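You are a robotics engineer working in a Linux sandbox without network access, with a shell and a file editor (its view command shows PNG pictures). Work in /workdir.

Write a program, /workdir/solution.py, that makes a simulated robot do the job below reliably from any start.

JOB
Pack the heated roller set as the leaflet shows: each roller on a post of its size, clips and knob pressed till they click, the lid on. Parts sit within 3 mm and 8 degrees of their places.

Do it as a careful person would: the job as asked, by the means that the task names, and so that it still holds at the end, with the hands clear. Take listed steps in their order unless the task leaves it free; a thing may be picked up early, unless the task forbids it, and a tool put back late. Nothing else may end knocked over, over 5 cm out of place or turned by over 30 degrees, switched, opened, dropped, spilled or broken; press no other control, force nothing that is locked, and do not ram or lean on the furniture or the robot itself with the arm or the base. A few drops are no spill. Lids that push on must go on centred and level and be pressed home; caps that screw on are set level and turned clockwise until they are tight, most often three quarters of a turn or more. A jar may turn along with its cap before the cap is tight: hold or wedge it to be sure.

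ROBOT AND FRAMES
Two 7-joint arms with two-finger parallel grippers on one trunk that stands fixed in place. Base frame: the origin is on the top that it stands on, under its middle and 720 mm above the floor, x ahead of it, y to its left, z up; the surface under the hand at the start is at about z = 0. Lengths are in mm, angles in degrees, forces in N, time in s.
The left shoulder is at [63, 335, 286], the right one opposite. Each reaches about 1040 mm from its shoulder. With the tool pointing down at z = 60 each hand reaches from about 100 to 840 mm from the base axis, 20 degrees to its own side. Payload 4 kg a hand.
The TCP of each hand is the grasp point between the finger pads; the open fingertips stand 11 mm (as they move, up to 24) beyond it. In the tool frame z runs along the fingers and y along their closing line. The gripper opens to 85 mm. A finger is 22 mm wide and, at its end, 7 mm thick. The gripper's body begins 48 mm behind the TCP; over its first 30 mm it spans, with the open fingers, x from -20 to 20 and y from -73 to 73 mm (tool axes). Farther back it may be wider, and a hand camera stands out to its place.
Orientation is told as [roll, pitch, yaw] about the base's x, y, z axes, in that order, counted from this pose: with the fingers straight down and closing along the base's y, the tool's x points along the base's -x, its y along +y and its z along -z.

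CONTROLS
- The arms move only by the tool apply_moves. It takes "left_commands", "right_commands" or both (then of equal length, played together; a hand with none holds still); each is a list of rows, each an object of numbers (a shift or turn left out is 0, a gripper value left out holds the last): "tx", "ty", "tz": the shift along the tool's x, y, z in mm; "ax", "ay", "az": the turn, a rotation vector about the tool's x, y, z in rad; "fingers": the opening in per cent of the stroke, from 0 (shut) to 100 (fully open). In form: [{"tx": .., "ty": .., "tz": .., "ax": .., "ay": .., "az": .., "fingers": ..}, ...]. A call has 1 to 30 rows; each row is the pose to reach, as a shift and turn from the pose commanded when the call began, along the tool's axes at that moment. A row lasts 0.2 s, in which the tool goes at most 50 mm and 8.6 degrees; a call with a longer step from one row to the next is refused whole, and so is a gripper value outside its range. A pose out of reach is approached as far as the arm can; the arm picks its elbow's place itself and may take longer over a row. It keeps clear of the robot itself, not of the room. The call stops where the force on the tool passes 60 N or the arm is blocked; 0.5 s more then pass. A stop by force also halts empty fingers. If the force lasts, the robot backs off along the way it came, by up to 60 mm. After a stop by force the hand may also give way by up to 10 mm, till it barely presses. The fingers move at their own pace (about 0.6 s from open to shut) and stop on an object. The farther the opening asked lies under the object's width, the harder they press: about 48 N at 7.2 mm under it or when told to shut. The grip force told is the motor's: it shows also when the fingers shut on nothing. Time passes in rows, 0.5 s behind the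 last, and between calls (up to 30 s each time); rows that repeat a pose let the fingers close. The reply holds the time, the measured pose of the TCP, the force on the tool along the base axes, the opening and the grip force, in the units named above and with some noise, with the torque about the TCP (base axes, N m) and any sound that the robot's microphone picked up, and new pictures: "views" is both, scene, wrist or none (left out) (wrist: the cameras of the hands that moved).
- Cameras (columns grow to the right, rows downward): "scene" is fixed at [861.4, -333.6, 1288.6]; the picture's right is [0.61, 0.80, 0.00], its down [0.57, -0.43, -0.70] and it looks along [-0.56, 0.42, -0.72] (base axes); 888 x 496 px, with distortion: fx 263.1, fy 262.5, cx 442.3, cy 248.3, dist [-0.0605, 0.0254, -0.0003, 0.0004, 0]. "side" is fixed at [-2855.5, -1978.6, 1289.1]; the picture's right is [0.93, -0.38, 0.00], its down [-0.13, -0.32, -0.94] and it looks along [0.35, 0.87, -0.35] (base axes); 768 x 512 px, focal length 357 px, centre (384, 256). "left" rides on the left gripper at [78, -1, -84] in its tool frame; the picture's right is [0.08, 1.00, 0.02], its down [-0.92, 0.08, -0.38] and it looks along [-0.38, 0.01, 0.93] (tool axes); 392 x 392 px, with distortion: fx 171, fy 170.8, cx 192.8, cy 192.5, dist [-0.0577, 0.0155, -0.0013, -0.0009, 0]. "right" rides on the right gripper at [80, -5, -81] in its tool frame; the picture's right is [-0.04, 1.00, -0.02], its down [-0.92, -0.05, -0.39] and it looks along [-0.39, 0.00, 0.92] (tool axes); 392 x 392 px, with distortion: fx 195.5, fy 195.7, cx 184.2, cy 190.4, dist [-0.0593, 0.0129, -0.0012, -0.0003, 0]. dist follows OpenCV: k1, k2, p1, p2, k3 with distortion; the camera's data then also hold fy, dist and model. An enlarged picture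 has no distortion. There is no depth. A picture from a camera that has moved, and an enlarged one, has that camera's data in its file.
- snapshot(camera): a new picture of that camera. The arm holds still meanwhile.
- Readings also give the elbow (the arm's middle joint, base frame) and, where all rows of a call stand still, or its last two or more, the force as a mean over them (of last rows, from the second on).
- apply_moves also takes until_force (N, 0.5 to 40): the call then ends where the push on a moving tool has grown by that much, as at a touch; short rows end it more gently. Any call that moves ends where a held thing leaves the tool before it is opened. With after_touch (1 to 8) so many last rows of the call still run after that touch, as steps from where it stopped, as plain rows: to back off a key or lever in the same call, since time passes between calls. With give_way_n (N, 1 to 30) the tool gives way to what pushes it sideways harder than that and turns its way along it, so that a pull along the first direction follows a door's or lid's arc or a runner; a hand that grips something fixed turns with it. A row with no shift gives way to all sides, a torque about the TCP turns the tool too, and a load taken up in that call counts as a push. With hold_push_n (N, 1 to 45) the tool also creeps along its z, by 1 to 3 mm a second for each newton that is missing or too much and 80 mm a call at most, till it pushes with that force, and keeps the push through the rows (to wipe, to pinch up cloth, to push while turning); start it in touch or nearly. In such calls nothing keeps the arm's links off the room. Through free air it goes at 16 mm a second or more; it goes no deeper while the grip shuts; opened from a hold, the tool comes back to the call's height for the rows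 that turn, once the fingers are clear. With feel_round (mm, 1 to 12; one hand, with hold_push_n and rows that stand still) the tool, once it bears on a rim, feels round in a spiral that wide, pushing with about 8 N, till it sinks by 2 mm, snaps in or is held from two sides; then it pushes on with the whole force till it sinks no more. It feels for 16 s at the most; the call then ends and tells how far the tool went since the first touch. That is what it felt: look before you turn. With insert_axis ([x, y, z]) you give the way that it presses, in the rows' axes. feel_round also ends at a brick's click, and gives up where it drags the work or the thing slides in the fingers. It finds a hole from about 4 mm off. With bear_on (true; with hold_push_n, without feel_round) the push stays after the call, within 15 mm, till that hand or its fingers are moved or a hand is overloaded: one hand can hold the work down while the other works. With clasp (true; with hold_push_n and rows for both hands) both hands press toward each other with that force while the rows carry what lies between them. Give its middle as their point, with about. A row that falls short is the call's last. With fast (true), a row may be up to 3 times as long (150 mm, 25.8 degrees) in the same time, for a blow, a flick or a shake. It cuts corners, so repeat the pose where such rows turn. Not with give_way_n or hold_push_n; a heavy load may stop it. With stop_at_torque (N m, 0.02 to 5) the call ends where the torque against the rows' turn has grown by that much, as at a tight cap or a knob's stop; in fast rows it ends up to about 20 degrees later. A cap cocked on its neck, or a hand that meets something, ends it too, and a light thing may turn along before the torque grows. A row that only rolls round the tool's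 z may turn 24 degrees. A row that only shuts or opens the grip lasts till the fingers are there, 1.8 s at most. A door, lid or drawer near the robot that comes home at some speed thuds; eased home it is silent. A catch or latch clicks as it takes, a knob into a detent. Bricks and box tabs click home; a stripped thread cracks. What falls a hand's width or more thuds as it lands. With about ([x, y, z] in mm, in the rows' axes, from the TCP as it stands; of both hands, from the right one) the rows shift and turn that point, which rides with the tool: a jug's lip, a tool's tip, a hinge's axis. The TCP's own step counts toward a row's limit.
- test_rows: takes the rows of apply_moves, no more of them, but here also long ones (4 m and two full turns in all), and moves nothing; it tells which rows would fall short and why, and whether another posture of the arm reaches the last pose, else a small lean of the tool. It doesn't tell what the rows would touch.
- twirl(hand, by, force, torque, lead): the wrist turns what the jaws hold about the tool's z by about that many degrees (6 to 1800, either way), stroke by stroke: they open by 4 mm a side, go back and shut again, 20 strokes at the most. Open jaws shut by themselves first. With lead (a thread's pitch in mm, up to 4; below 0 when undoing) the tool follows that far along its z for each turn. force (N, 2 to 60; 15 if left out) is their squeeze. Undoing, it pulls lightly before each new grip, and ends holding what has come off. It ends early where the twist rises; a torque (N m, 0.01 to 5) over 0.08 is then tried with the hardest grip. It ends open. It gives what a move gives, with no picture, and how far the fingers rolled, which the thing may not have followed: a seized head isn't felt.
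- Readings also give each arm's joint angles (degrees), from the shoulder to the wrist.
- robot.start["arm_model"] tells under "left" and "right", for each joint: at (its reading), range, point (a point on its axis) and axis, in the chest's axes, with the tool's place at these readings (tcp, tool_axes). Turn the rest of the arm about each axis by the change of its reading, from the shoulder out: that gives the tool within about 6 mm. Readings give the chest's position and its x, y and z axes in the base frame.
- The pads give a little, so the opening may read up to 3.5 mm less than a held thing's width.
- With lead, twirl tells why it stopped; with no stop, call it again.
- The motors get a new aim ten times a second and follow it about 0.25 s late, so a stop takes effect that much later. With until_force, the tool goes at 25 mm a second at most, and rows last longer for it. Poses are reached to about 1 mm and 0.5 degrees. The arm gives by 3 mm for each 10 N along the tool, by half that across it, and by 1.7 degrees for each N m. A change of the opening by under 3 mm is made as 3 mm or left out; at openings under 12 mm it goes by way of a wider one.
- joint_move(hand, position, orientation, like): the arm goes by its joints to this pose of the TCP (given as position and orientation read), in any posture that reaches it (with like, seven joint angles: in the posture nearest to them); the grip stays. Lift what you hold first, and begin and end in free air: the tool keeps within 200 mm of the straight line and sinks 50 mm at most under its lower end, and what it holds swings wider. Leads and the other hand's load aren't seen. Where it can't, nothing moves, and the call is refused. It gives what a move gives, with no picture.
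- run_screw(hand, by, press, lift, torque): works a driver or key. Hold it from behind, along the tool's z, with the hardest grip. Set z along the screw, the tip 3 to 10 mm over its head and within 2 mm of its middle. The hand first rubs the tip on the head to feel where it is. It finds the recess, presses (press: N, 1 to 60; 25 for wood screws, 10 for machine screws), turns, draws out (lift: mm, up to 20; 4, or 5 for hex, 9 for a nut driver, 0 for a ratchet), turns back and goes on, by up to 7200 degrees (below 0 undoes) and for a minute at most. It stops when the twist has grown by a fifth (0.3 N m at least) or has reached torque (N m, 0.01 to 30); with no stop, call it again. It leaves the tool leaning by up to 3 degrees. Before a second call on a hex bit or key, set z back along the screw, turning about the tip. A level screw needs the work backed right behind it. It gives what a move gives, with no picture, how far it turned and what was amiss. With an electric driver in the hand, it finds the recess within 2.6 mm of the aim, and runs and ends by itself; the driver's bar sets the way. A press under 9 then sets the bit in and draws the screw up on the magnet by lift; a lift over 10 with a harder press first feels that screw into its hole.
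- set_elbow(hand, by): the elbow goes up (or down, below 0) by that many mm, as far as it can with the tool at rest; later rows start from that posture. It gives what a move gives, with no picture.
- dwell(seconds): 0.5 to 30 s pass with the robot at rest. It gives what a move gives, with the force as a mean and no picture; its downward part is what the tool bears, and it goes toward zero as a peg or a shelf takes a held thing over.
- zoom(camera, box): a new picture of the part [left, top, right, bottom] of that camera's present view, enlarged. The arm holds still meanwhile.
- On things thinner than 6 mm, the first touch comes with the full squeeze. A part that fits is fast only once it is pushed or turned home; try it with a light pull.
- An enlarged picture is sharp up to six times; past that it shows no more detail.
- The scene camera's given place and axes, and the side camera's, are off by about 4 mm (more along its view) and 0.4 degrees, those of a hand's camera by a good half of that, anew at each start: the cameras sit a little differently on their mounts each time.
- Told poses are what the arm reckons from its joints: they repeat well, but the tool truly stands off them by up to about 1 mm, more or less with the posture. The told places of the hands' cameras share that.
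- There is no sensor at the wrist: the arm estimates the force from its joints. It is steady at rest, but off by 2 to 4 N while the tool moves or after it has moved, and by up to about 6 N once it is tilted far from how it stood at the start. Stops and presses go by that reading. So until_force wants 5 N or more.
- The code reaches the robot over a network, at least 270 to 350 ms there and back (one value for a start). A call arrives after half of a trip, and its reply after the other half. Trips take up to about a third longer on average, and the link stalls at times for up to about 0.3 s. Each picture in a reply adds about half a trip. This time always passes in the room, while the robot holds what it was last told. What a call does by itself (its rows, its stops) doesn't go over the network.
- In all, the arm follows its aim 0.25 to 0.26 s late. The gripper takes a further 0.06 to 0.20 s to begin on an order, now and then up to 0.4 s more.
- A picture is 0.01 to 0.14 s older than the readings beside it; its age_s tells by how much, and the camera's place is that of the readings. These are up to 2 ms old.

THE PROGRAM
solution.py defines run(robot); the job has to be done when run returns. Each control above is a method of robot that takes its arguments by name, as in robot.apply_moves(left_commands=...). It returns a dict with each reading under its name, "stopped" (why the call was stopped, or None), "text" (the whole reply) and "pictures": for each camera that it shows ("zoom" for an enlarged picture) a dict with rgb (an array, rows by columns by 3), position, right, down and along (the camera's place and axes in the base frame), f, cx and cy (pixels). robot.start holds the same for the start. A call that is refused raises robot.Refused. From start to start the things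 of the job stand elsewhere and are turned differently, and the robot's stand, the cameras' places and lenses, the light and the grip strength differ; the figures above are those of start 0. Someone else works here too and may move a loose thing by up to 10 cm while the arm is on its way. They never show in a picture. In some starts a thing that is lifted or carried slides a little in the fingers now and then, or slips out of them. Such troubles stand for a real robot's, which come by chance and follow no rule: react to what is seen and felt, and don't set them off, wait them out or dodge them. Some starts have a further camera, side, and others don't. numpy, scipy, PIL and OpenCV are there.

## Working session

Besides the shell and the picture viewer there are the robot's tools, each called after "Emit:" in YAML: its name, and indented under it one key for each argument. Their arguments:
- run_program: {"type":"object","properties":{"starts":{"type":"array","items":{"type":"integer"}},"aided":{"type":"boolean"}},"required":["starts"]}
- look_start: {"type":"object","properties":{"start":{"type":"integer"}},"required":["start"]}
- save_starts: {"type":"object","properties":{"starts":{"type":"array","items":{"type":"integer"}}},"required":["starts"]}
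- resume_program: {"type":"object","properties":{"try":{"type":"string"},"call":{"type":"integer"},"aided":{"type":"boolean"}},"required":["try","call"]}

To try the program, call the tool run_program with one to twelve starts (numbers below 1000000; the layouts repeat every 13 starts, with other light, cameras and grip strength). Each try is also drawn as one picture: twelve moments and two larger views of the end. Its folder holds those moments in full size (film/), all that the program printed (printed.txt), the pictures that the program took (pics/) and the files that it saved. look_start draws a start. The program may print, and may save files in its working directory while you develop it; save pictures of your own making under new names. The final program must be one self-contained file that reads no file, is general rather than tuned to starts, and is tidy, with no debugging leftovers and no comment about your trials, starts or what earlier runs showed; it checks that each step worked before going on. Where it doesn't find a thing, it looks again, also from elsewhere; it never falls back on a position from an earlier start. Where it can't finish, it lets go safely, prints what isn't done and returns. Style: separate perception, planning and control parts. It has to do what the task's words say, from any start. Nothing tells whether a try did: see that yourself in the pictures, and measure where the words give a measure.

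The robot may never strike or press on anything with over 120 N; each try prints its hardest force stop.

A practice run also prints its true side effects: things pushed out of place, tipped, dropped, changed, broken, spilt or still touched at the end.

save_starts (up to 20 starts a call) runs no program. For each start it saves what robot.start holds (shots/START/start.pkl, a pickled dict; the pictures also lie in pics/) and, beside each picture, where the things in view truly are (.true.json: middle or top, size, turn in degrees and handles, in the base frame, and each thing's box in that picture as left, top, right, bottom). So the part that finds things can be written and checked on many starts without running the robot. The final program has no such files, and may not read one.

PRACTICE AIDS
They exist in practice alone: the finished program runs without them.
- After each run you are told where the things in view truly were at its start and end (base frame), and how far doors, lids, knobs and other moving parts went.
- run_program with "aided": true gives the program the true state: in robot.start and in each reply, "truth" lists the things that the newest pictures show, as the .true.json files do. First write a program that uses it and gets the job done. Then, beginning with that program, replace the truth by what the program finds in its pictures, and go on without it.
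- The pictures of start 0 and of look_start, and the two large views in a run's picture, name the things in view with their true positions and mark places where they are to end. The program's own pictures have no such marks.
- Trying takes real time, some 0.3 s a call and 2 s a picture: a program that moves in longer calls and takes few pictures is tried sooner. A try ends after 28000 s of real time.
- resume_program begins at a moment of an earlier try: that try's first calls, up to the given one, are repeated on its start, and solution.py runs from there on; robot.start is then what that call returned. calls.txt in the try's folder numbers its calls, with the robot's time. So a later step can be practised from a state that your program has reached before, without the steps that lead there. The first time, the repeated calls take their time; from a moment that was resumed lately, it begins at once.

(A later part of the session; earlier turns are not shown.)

View /workdir/runs/011_start11/film.png

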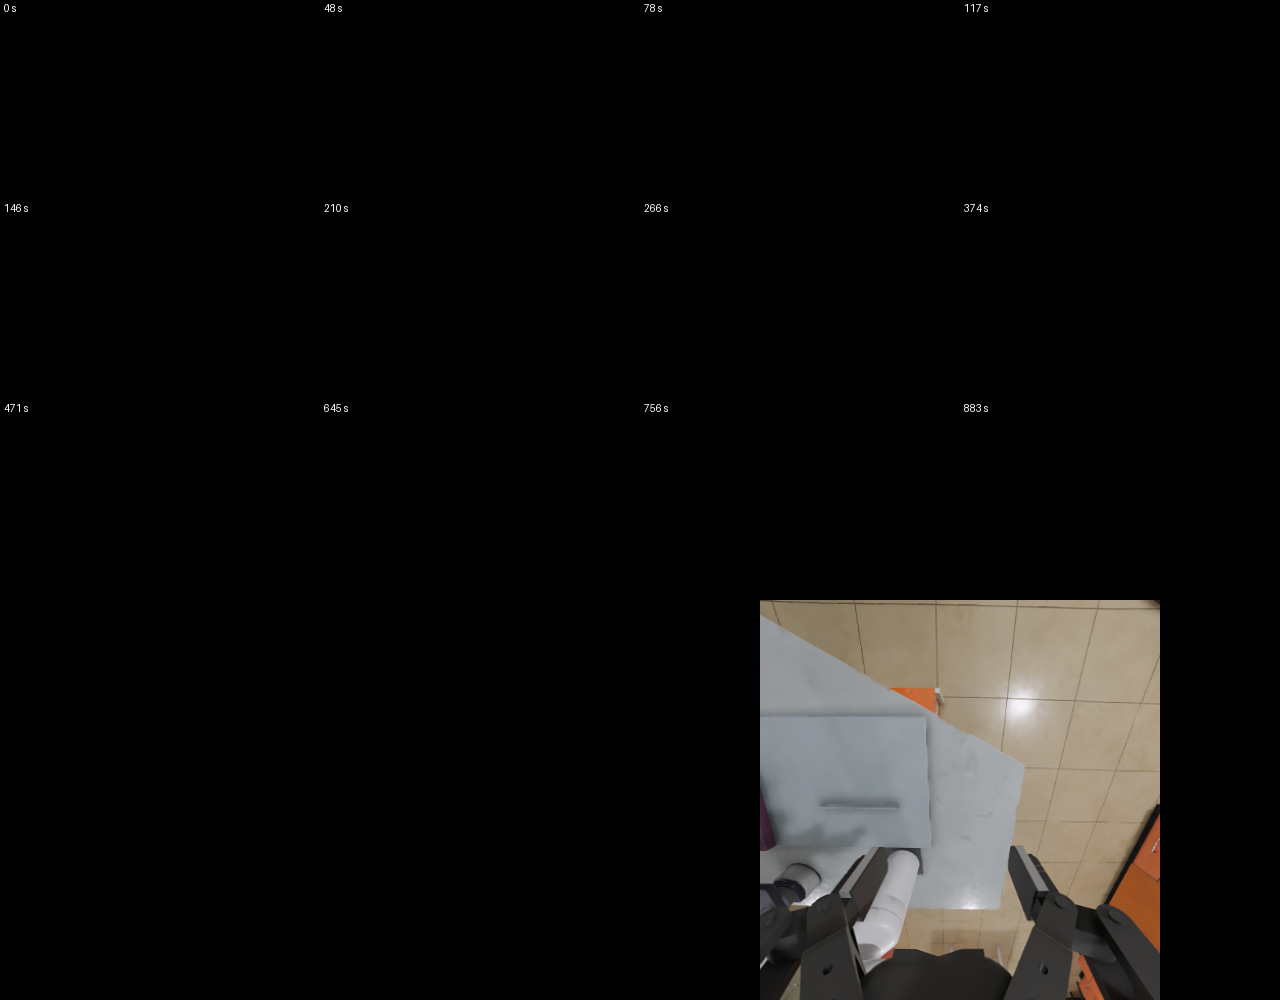

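```bash
cd /workdir/dev; wc -l src/*.py wrap.py; cat src/1_models.py src/2_see.py
```

```text
  224 src/1_models.py
  358 src/2_see.py
  215 src/3_parts.py
  229 src/4_plan.py
  146 src/5_arm.py
  276 src/6_job.py
   36 wrap.py
 1484 total
"""Packs the heated roller set: rollers by size, clips, knob, then the lid.

The file has four parts: models (the shapes of the kit and of the hand), perception (pictures to
poses), planning (grasps that are in reach and clear of the rest) and control (the moves, each one
checked). Lengths are in mm, angles in degrees and forces in N.
"""
from dataclasses import dataclass, field, replace
from functools import lru_cache
from itertools import islice, product

import cv2
import numpy as np
from scipy.ndimage import gaussian_filter1d, map_coordinates, median_filter
from scipy.spatial.transform import Rotation

# ======================================================================================
# Models
# ======================================================================================

X, Y, Z = np.eye(3)


def turn(axis, degrees):
    return Rotation.from_rotvec(np.asarray(axis, float) * np.radians(degrees)).as_matrix()


def unit(v):
    return v / np.maximum(np.linalg.norm(v, axis=-1, keepdims=True), 1e-9)


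def angle_between(a, b):
    return np.degrees(np.arccos(np.clip(unit(a) @ unit(b), -1, 1)))


def wrap(degrees, period=360):
    return (degrees + period / 2) % period - period / 2


def heading(v):
    return np.degrees(np.arctan2(v[1], v[0]))


def steps(reach, step):
    return np.arange(-int(reach / step), int(reach / step) + 1) * float(step)


def lattice(xs=(0,), ys=(0,), zs=(0,)):
    return np.stack(np.meshgrid(xs, ys, zs, indexing="ij"), -1).reshape(-1, 3).astype(float)


@dataclass(frozen=True, eq=False)
class Pose:
    """A place t, a rotation R and a scale s."""
    t: np.ndarray = field(default_factory=lambda: np.zeros(3))
    R: np.ndarray = field(default_factory=lambda: np.eye(3))
    s: float = 1.0

    def __call__(self, points):
        return self.s * np.asarray(points, float) @ self.R.T + self.t

    def __matmul__(self, other):
        return Pose(self(other.t), self.R @ other.R, self.s * other.s)

    @property
    def inverse(self):
        return Pose(-self.R.T @ self.t / self.s, self.R.T, 1 / self.s)

    @property
    def yaw(self):
        return heading(self.R[:, 1]) - 90

    @property
    def tilt(self):
        return angle_between(self.R[:, 2], Z)

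    @property
    def rotation(self):
        return Rotation.from_matrix(self.R).as_rotvec(degrees=True)

    def shifted(self, by):
        return Pose(self.t + by, self.R, self.s)

    def nudged(self, d, axes):
        """Changed by a shift d[:3] and a turn d[3:6] along the given axes, and by d[6] in scale."""
        return Pose(self.t + axes @ d[:3], turn(axes @ d[3:6], 1) @ self.R, self.s * (1 + sum(d[6:])))


def apart(a, b):
    """The level distance between two poses."""
    return np.hypot(*(a.t - b.t)[:2])


def lathe(profile, sides=48):
    """The corners of a round body with the given (radius, height) profile."""
    a = np.linspace(0, 2 * np.pi, sides, endpoint=False)
    return np.vstack([np.c_[r * np.cos(a), r * np.sin(a), np.full(sides, z)] for r, z in profile])


def extrusion(profile, half_length):
    """The corners of a prism along y with the given (x, z) profile."""
    return np.array([(x, y, z) for x, z in profile for y in (-half_length, half_length)], float)


def rounded_box(half, radius):
    a = np.radians(np.arange(-90, 91, 22.5))
    ball = lathe(zip(radius * np.cos(a), radius * np.sin(a)), 16)
    return np.vstack([ball[(ball * s >= -1e-9).all(1)] + s * (np.array(half) - radius)
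                      for s in lattice((-1, 1), (-1, 1), (-1, 1))])


UPRIGHT, ON_SIDE, ON_END, OVERTURNED = np.eye(3), turn(Y, 90), turn(X, 90), turn(Y, 180)


@dataclass(frozen=True, eq=False)
class Kind:
    """A kind of part. Its frame is at the middle of what is seen of it, z up, y along it."""
    name: str
    colour: str
    pieces: list            # convex bodies that make its outline in a picture
    half: tuple             # half its footprint as it stands
    foot: float             # heights of its ends
    top: float
    depths: tuple           # how far under its top the fingertips go, the best first
    rests: tuple            # the ways in which it can lie
    jaws: tuple = ()        # the axes along which the fingers may shut on it, the best first; none if round
    bore: float = 0.0
    snaps: bool = False     # has to be pressed till it clicks
    creases: tuple = ()     # edges within its outline that show from above, each by its two ends

    def rest_height(self, R):
        return -self.foot if R[2, 2] > 0.9 else -(np.vstack(self.pieces) @ R[2]).min()


def roller(name, colour, radius, bore):
    return Kind(name, colour, [lathe([(radius, -30), (radius, 30)])], (radius, radius), -30, 30,
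                (24, 15), (UPRIGHT, ON_SIDE), bore=bore)


def clip_pieces():
    wing = [(3.3, 2.5), (5.8, 2.5), (8.55, 16.4), (6.1, 16.4)]
    teeth = [(2.4, -1.5), (6.4, -1.5), (6.4, -12), (5.2, -16.5), (3.6, -16.5), (2.4, -13)]
    hinge = [(x, z) for x in (-6.2, 6.2) for z in (-1.5, 2.2)]
    halves = [extrusion(wing, 11), extrusion(teeth, 14)]
    return halves + [p * (-1, 1, 1) for p in halves] + [extrusion(hinge, 13.9)]


JUMBO = roller("jumbo roller", "pink", 19, 12.4)
LARGE = roller("large roller", "teal", 15, 9.4)
SMALL = roller("small roller", "yellow", 11.5, 6.6)
CLIP = Kind("clip", "white", clip_pieces(), (8.5, 14), -16.5, 16.5, (11, 8.5),
            (UPRIGHT, turn(Y, 86), ON_END, OVERTURNED), jaws=(Y, X), snaps=True,
            creases=tuple(((x, -10, 16.4), (x, 10, 16.4)) for x in (-8.55, -6.1, 6.1, 8.55)))
KNOB = Kind("knob", "yellow", [lathe([(14.2, -8), (14.2, 6), (13.6, 7.4), (12.2, 8)])], (14.2, 14.2), -8, 8,
            (12.5, 10), (UPRIGHT, ON_SIDE), snaps=True)
LID = Kind("lid", "plum", [rounded_box((7.5, 27.5, 11), 3.3)], (75, 115), -80, 11, (18,), (UPRIGHT,), jaws=(X,))
LEAFLET_ORDER = (JUMBO, LARGE, SMALL, CLIP, KNOB, LID)
LID_ROOF = -11          # the clear cover's top, from the middle of the handle

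# The base. Its frame is at the middle of the hot plate, x away from the clip rail, z up.
PLATE_HALF = (68.0, 107.8)
RIM_HEIGHT, RIM_WIDTH = 4.6, 3.0
BODY_X, BODY_Y, BODY_HEIGHT = (-127, 82), (-129, 129), 35.6
POST_HEIGHT, POST_TAPER = 49.4, 2.3
RAIL_X, RAIL_Y, RAIL_HEIGHT, BLOCK_HEIGHT = -103.0, (-64, 126), 19.6, 23.6
SLOTS_Y = (97, 53, 9, -35)
PIN, PIN_PROFILE = np.array([-103.0, -98.0, 0.0]), [(3, -0.4), (3, 9.4), (2.35, 10.4)]
POST_ROWS = {JUMBO: 45.0, LARGE: -5.0, SMALL: -49.0}
SEATS = {kind: [Pose(np.array([x, y, -kind.foot])) for y in (-84, -28, 28, 84)]
         for kind, x in POST_ROWS.items()}
SEATS[CLIP] = [Pose(np.array([RAIL_X, y, RAIL_HEIGHT + 1.5])) for y in SLOTS_Y]
SEATS[KNOB] = [Pose(PIN - KNOB.foot * Z)]
SEATS[LID] = [Pose((-0.4 - LID.foot) * Z)]

# Room to leave: for the leaflet, which leans back behind the base, and for the robot's own stand.
LEAFLET_X, LEAFLET_Y, LEAFLET_HEIGHT, LEAFLET_SLOPE = 165, (-150, 330), 260, 0.5
STAND_REACH = 130


def table_level(base):
    return base.t[2] - base.s * BODY_HEIGHT


@dataclass(frozen=True, eq=False)
class Part:
    kind: Kind
    pose: Pose

    @property
    def pieces(self):
        return [self.pose(piece) for piece in self.kind.pieces]

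    @property
    def corners(self):
        return np.vstack(self.pieces)

    @property
    def upright(self):
        return self.pose.tilt < 20


# The hand, in the tool frame.
STROKE = 85.2
PAD_HALF_WIDTH, PAD_LENGTH = 11.0, 37.5
TOOL_DOWN = np.diag([-1.0, 1.0, -1.0])


def fingertip(gap):
    """How far beyond the TCP the fingertips stand at this opening."""
    return np.sqrt(57.5 ** 2 - (gap / 2 - 5.5) ** 2) - 33.0


def hand_boxes(gap):
    """The hand as boxes, each given by its x, y and z ranges; the pads come first."""
    y, tip, w = gap / 2, fingertip(gap), PAD_HALF_WIDTH
    finger = [((-w, w), (y, y + 7), (tip - 37, tip)),
              ((-8, 8), (y + 7, y + 13), (tip - 37, tip - 6)),
              ((-18, 18), (y - 1, y + 16), (tip - 60, tip - 37)),
              ((-14, 14), (y + 16, y + 34), (tip - 60, tip - 43)),
              ((-20, 20), (10, 48 + y * 0.6), (-95, tip - 60)),
              ((-20, 20), (40, 63 + y * 0.25), (-95, tip - 75))]
    boxes = [(bx, (side * by[0], side * by[1]), bz) for bx, by, bz in finger for side in (1, -1)]
    return boxes + [((-20, 20), (-42, 42), (-95, -48)),        # palm
                    ((-56, 45), (-45, 45), (-160, -82)),       # body
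                    ((62, 100), (-20, 20), (-115, -76))]       # camera


# ======================================================================================
# Perception
# ======================================================================================

def camera_pose(picture):
    u, _, vt = np.linalg.svd(np.c_[picture["right"], picture["down"], picture["along"]])
    return Pose(np.array(picture["position"], float), u @ vt)


@dataclass
class Mount:
    """A hand camera's place on the tool as told, and the correction that calibration finds."""
    told: Pose
    fix: Pose = field(default_factory=Pose)


def ramp(values, low, high):
    return np.clip((values - low) / (high - low), 0, 1)


def contrast(image, mm_per_pixel):
    """By how much each pixel exceeds the median of the 65 mm round it."""
    coarse = cv2.resize(image, None, fx=mm_per_pixel / 5, fy=mm_per_pixel / 5, interpolation=cv2.INTER_AREA)
    return image - cv2.resize(median_filter(coarse, 13), image.shape[::-1])


class View:
    """A picture of a hand camera with its geometry."""

    def __init__(self, picture, mount, gap):
        self.rgb = np.asarray(picture["rgb"], np.float32)
        self.size = np.array(self.rgb.shape[1::-1])
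        self.focal = np.array([picture["f"], picture.get("fy", picture["f"])], float)
        self.centre = np.array([picture["cx"], picture["cy"]]) - 0.5
        self.dist = np.array(picture.get("dist", np.zeros(5)), float)
        self.told, self.gap = camera_pose(picture), gap
        self.tool = self.told @ mount.told.inverse
        self.camera = self.told @ mount.fix
        self._tints = None

    def project(self, points):
        camera = self.camera
        q = (np.asarray(points, float) - camera.t) @ camera.R
        depth = np.maximum(q[..., 2], 1.0)
        x, y = q[..., 0] / depth, q[..., 1] / depth
        k1, k2, p1, p2, k3 = self.dist
        r = np.minimum(x * x + y * y, 4.0)
        g = 1 + r * (k1 + r * (k2 + r * k3))
        bent = [x * g + 2 * p1 * x * y + p2 * (r + 2 * x * x), y * g + p1 * (r + 2 * y * y) + 2 * p2 * x * y]
        return np.stack(bent, -1) * self.focal + self.centre

    def on_level(self, pixels, z):
        """Where the rays of these pixels meet the level z."""
        flat = ((np.asarray(pixels, float) - self.centre) / self.focal).reshape(-1, 1, 2)
        flat = cv2.undistortPoints(flat, np.eye(3), self.dist).reshape(-1, 2)
        camera = self.camera
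        rays = np.c_[flat, np.ones(len(flat))] @ camera.R.T
        return camera.t + rays * ((z - camera.t[2]) / np.minimum(rays[:, 2:], -0.05))

    def mm_per_pixel(self, point):
        return self.camera.inverse(point)[2] / self.focal[0]

    def shows(self, pixels, margin=0):
        return ((pixels >= margin) & (pixels <= self.size - 1 - margin)).all(-1)

    def lookup(self, image, points, outside=0.0):
        pixels = self.project(points)
        at = np.clip(np.rint(pixels), 0, self.size - 1).astype(int)
        return np.where(self.shows(pixels), image[at[..., 1], at[..., 0]], outside)

    def cover(self, pieces, grow=0):
        """The mask of the pixels that these convex bodies cover."""
        mask = np.zeros(self.rgb.shape[:2], np.uint8)
        for piece in pieces:
            corners = np.clip(self.project(piece), -4000, 4000)
            cv2.fillConvexPoly(mask, cv2.convexHull(np.rint(corners * 8).astype(np.int32)), 1, shift=3)
        return cv2.dilate(mask, np.ones((2 * grow + 1,) * 2, np.uint8)) > 0

    def hand_cover(self, grow=2):
        return self.cover([self.tool(lattice(*box)) for box in hand_boxes(self.gap)[:-2]], grow)

    def tints(self):
        """Log brightness, magenta against green and red against blue, all relative to the greys."""
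        if self._tints is None:
            r, g, b = np.moveaxis(np.log(cv2.GaussianBlur(self.rgb, (0, 0), 0.7) + 12), 2, 0)
            maps = [(r + g + b) / 3, (r + b) / 2 - g, r - b]
            grey = (maps[0] > 4.1) & (maps[0] < 5.5) & (abs(maps[1]) < 0.17) & (abs(maps[2]) < 0.25)
            grey &= ~self.hand_cover()
            if grey.mean() < 0.02:
                grey[:] = True
            self._tints = [m - np.median(m[grey]) for m in maps]
        return self._tints

    def likeness(self, colour, mm_per_pixel=2.0):
        """How much each pixel looks like that colour, from 0 to 1. Plum and white go by their surroundings."""
        light, magenta, warm = self.tints()
        if colour == "pink":
            return ramp(magenta, 0.06, 0.14) * ramp(light, -0.5, -0.25)
        if colour == "purple":
            return ramp(magenta, 0.08, 0.2) * ramp(light, 0.1, -0.2)
        if colour == "teal":
            return ramp(warm, -0.2, -0.45)
        if colour == "yellow":
            return ramp(warm, 0.15, 0.4) * ramp(magenta, -0.05, -0.14)
        if colour == "plum":
            return ramp(contrast(magenta - 0.3 * light, mm_per_pixel), 0.05, 0.13) * ramp(magenta, 0.03, 0.09)
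        return ramp(contrast(light + warm / 2, mm_per_pixel), 0.04, 0.16) * ramp(np.hypot(magenta, warm / 2), 0.22, 0.16)


# ---- model edges: each is a pair of arrays, points and the directions of the edge at them ----

def join(edges):
    edges = list(edges)
    return np.vstack([e[0] for e in edges]), np.vstack([e[1] for e in edges])


def line_edge(a, b, spacing=4.0):
    a, b = np.array(a, float), np.array(b, float)
    n = max(2, int(np.linalg.norm(b - a) / spacing))
    return a + (b - a) * (np.arange(n)[:, None] + 0.5) / n, np.tile(unit(b - a), (n, 1))


def circle_edge(centre, radius, n=32):
    spokes = lathe([(1, 0)], n)
    return np.array(centre) + radius * spokes, np.cross(Z, spokes)


def outline(view, pieces, n=120):
    """The silhouette of a union of convex bodies. It runs clockwise in the picture."""
    hulls = []
    for piece in pieces:
        pixels = view.project(piece).astype(np.float32)
        order = cv2.convexHull(pixels, returnPoints=False).ravel()
        hulls.append((piece[order], pixels[order]))
    spacing = max(cv2.arcLength(cv2.convexHull(np.vstack([h[1] for h in hulls])), True) / n, 1e-3)
    edges = []
    for corners, pixels in hulls:
        run = np.r_[0, np.cumsum(np.linalg.norm(np.roll(pixels, -1, 0) - pixels, axis=1))]
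        at = np.arange(spacing / 2, run[-1], spacing)
        i = np.searchsorted(run, at) - 1
        sides = (np.roll(corners, -1, 0) - corners)[i]
        points = corners[i] + sides * ((at - run[i]) / (run[i + 1] - run[i]))[:, None]
        free, seen = np.ones(len(points), bool), view.project(points)
        for _, other in hulls:
            if other is not pixels:
                along, off = unit(np.roll(other, -1, 0) - other), seen[:, None] - other
                free &= (along[:, 0] * off[..., 1] - along[:, 1] * off[..., 0] < -0.2).any(1)
        edges.append((points[free], unit(sides[free])))
    return join(edges)


def unhidden(view, edges, hidden):
    free = ~view.lookup(hidden, edges[0], True).astype(bool)
    return edges[0][free], edges[1][free]


def part_edges(view, kind, pose):
    """A part's silhouette, its creases and, of a roller, the two circles of the end that faces the camera."""
    edges = [outline(view, [pose(p) for p in kind.pieces])]
    height = pose.inverse(view.camera.t)[2]
    if kind.bore and abs(height) > kind.top + 15:
        for radius in (kind.bore, kind.half[0]):
            points, ways = circle_edge(np.sign(height) * kind.top * Z, radius, 40)
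            edges.append((pose(points), ways @ pose.R.T))
    if height > kind.top + 15 and view.mm_per_pixel(pose.t) < 0.5:
        edges += [line_edge(*pose(ends), 1.5) for ends in kind.creases]
    return join(edges)


def base_edges(view, pose):
    """Where bare metal meets the purple body: round the plate, on the rail and on the pin."""
    eye, (a, b) = pose.inverse(view.camera.t), PLATE_HALF
    edges = []
    for side in (1, -1):
        z = RIM_HEIGHT * (side * eye[0] > a)
        edges.append(line_edge((side * a, 3 - b, z), (side * a, b - 3, z)))
        z = RIM_HEIGHT * (side * eye[1] > b)
        edges.append(line_edge((3 - a, side * b, z), (a - 3, side * b, z)))
    near = np.sign(eye[0] - RAIL_X)
    for y in SLOTS_Y:
        x = RAIL_X - near * 1.6
        edges.append(line_edge((x, y - 10, RAIL_HEIGHT), (x, y + 10, RAIL_HEIGHT), 2))
    points, ways = join(edges)
    return join([(pose(points), ways @ pose.R.T), outline(view, [pose(lathe(PIN_PROFILE, 24) + PIN)], 20)])


def post_pieces(pose):
    return [pose(lathe([(kind.bore, 0), (kind.bore, POST_HEIGHT)], 12) + seat.t * (1, 1, 0))
            for kind in POST_ROWS for seat in SEATS[kind]]


def post_edges(pose):
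    """The rims of the posts' tops."""
    return join(circle_edge(pose(seat.t * (1, 1, 0) + POST_HEIGHT * Z), pose.s * (kind.bore - POST_TAPER), 16)
                for kind in POST_ROWS for seat in SEATS[kind])


def finger_edges(view):
    """The edges of the pads that the hand's own camera sees best."""
    y, tip, w = view.gap / 2, fingertip(view.gap), PAD_HALF_WIDTH
    points, ways = join(edge for side in (1, -1) for edge in (
        line_edge((w - 3, side * y, tip), (3 - w, side * y, tip), 1.5),
        line_edge((-w, side * y, tip - 3), (-w, side * y, tip - 24), 1.5),
        line_edge((w, side * (y + 2), tip - PAD_LENGTH), (w, side * (y + 6), tip - PAD_LENGTH), 0.7)))
    return view.tool(points), ways @ view.tool.R.T


# ---- fitting models to pictures ----

def match_edges(view, edges, reach):
    """Looks for the picture's edge within reach (pixels) across each model edge.

    Gives the points that found one, how far off it is (pixels), and the gradient of that
    distance for a shift of the point.
    """
    points, ways = edges
    pixels = view.project(points)
    along = unit(view.project(points + 0.1 * ways) - pixels)
    across = along[:, ::-1] * (-1, 1)
    offsets = steps(reach + 2, 0.25)
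    grid = (pixels[:, None, None] + offsets[:, None, None] * across[:, None, None]
            + np.array([-1.0, 0.0, 1.0])[:, None] * along[:, None, None])
    profile = np.stack([map_coordinates(view.rgb[..., c], [grid[..., 1], grid[..., 0]], order=1,
                                        mode="nearest").mean(2) for c in range(3)], -1)
    slope = 4 * np.linalg.norm(gaussian_filter1d(profile, 2.5, axis=1, order=1), axis=2)
    before, peak, after = slope[:, 7:-9], slope[:, 8:-8], slope[:, 9:-7]
    offsets = offsets[8:-8]
    merit = np.where((peak >= before) & (peak > after), peak, 0) * np.exp(-0.5 * (offsets / reach) ** 2)
    at = np.arange(len(points)), merit.argmax(1)
    miss = offsets[at[1]] + 0.125 * (before[at] - after[at]) / (before[at] - 2 * peak[at] + after[at] - 1e-9)
    found = (merit[at] > 0) & (peak[at] > 4.5) & view.shows(pixels, 3)
    gradient = np.stack([((view.project(points + 0.01 * e) - pixels) * across).sum(1) * 100 for e in (X, Y, Z)], 1)
    return points[found], miss[found], gradient[found]


def motion_terms(points, gradient, origin, axes):
    """How the misses change with a shift along, and a turn about, the axes, and with the scale."""
    arms = points - origin
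    return np.c_[gradient @ axes, np.radians(np.cross(arms, gradient) @ axes), (arms * gradient).sum(1)]


def solve_robustly(terms, miss, leeway, so_far, reach):
    """The step that best explains the misses, heedless of outliers; leeway is each unknown's prior spread."""
    stiffness = (0.6 / np.maximum(leeway, 1e-6)) ** 2
    step = np.zeros(len(stiffness))
    for spread in np.geomspace(reach / 1.5, max(0.45, reach / 6), 10):
        weight = 1 / (1 + ((miss - terms @ step) / spread) ** 2) ** 2
        step = np.linalg.solve(terms.T @ (terms * weight[:, None]) + np.diag(stiffness),
                               terms.T @ (weight * miss) - stiffness * so_far)
    return step


def agreement(view, edges, tolerance=1.0):
    """The share of the model's edges that the picture bears out."""
    if len(edges[0]) < 12:
        return 0.0
    return float((abs(match_edges(view, edges, 1.5 + tolerance)[1]) < tolerance).sum() / len(edges[0]))


def fit_pose(views, edges_of, pose, leeway, reaches=(4, 3, 2, 1.5), axes=np.eye(3)):
    """Draws a pose onto the edges in the views. Gives it with the share of edges that agree."""
    leeway, so_far = np.r_[leeway, 0.0], np.zeros(7)
    for reach in reaches:
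        points, miss, gradient = map(np.concatenate, zip(*(match_edges(v, edges_of(v, pose), reach) for v in views)))
        step = solve_robustly(motion_terms(points, gradient, pose.t, axes), miss, leeway, so_far, reach)
        pose, so_far = pose.nudged(step, axes), so_far + step
    return pose, min(agreement(v, edges_of(v, pose), max(0.8, 0.4 / v.mm_per_pixel(pose.t))) for v in views)


def best_match(view, image, probes_of, poses, shifts):
    """Of all these poses under all these shifts, the one whose weighted probes score highest."""
    best = (-np.inf, None)
    for pose in poses:
        points, weights = probes_of(pose)
        scores = view.lookup(image, points + shifts[:, None]) @ weights
        if scores.max() > best[0]:
            best = (scores.max(), pose.shifted(shifts[scores.argmax()]))
    return best[1], best[0]


def blobs(mask, least):
    """The pixels of each patch of the mask with at least so many, the largest first."""
    count, labels, stats, _ = cv2.connectedComponentsWithStats(mask.astype(np.uint8))
    order = sorted(range(1, count), key=lambda i: -stats[i, cv2.CC_STAT_AREA])
    return [np.argwhere(labels == i)[:, ::-1] for i in order if stats[i, cv2.CC_STAT_AREA] >= least]


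# ---- the base and the cameras' calibration ----

def visible_base_edges(pose, others=()):
    """A function that gives the base's edges less what posts, hand and the other bodies hide."""
    masks = {}

    def edges_of(view, at):
        if view not in masks:
            hidden = view.cover(others, 2) | view.hand_cover()
            masks[view] = hidden, hidden | view.cover(post_pieces(pose), 2)
        return join([unhidden(view, post_edges(at), masks[view][0]),
                     unhidden(view, base_edges(view, at), masks[view][1])])
    return edges_of


def fit_base(view, guess, others=(), slack=2.0):
    """The base near where it is thought to be (within slack), and how well it fits."""
    widest = max(2.0, 1.5 * slack / view.mm_per_pixel(guess.t))
    return fit_pose([view], visible_base_edges(guess, others), guess, slack * np.array([1, 1, 0.5, 0, 0, 0.2]),
                    np.geomspace(widest, 1.5, 4))


def find_base(view, level, scale=1.0, load=()):
    """Searches the picture for the base, with its plate at about that level and these bodies on it."""
    grid = lattice(np.arange(-142, 100, 7), steps(143, 11))
    x, y = grid[:, 0], abs(grid[:, 1])
    frame = (x > BODY_X[0]) & (x < BODY_X[1]) & (y < BODY_Y[1]) & ((abs(x) > PLATE_HALF[0]) | (y > PLATE_HALF[1]))
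    weights = np.where(frame, 1 / frame.sum(), -1 / (~frame).sum())
    purple = view.likeness("purple")

    def probes_of(pose):
        return pose(grid), weights

    for pixels in blobs(purple > 0.5, 400)[:2]:
        middle = view.on_level(pixels, level).mean(0)
        poses = [Pose(middle, turn(Z, a), scale) for a in range(0, 360, 8)]
        pose, _ = best_match(view, purple, probes_of, poses, lattice(steps(96, 8), steps(64, 8)))
        for reach in (8, 2):
            poses = [Pose(view.on_level(view.project(pose.t), pose.t[2] + dz)[0], turn(Z, a) @ pose.R, scale)
                     for a in steps(0.75 * reach, reach / 4) for dz in steps(3 * reach, reach)]
            pose, score = best_match(view, purple, probes_of, poses, lattice(*[steps(reach, reach / 4)] * 2))
        for slack in (5.0, 3.0):
            pose, quality = fit_base(view, pose, [pose(piece) for piece in load], slack)
        if score > 0.4 and quality > 0.5:
            return pose
    return None


def calibrate(views, base, scale_leeway):
    """Finds how a camera sits on its mount, from views of its own fingers and of the base from several sides.

    Gives the camera's correction, the base's pose and scale, and the share of edges that agree.
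    """
    fix = Pose()
    leeway = np.array([10, 10, 10, 0, 0, 3, scale_leeway, 3, 3, 5, 0.4, 0.4, 0.4])
    so_far = np.zeros(len(leeway))
    for reach in (12, 9, 6, 4, 3, 2, 1.5):
        edges_of, terms, misses = visible_base_edges(base), [], []
        for view in views:
            view.camera = view.told @ fix
            for edges, on_base in ((edges_of(view, base), 1), (finger_edges(view), 0)):
                points, miss, gradient = match_edges(view, edges, reach)
                terms.append(np.c_[on_base * motion_terms(points, gradient, base.t, np.eye(3)),
                                   -motion_terms(points, gradient, view.camera.t, view.camera.R)[:, :6]])
                misses.append(miss)
        step = solve_robustly(np.vstack(terms), np.concatenate(misses), leeway, so_far, reach)
        base, so_far = base.nudged(step[:7], np.eye(3)), so_far + step
        fix = fix.nudged(step[7:], fix.R)
    return fix, base, min(agreement(view, edges_of(view, base)) for view in views)
```

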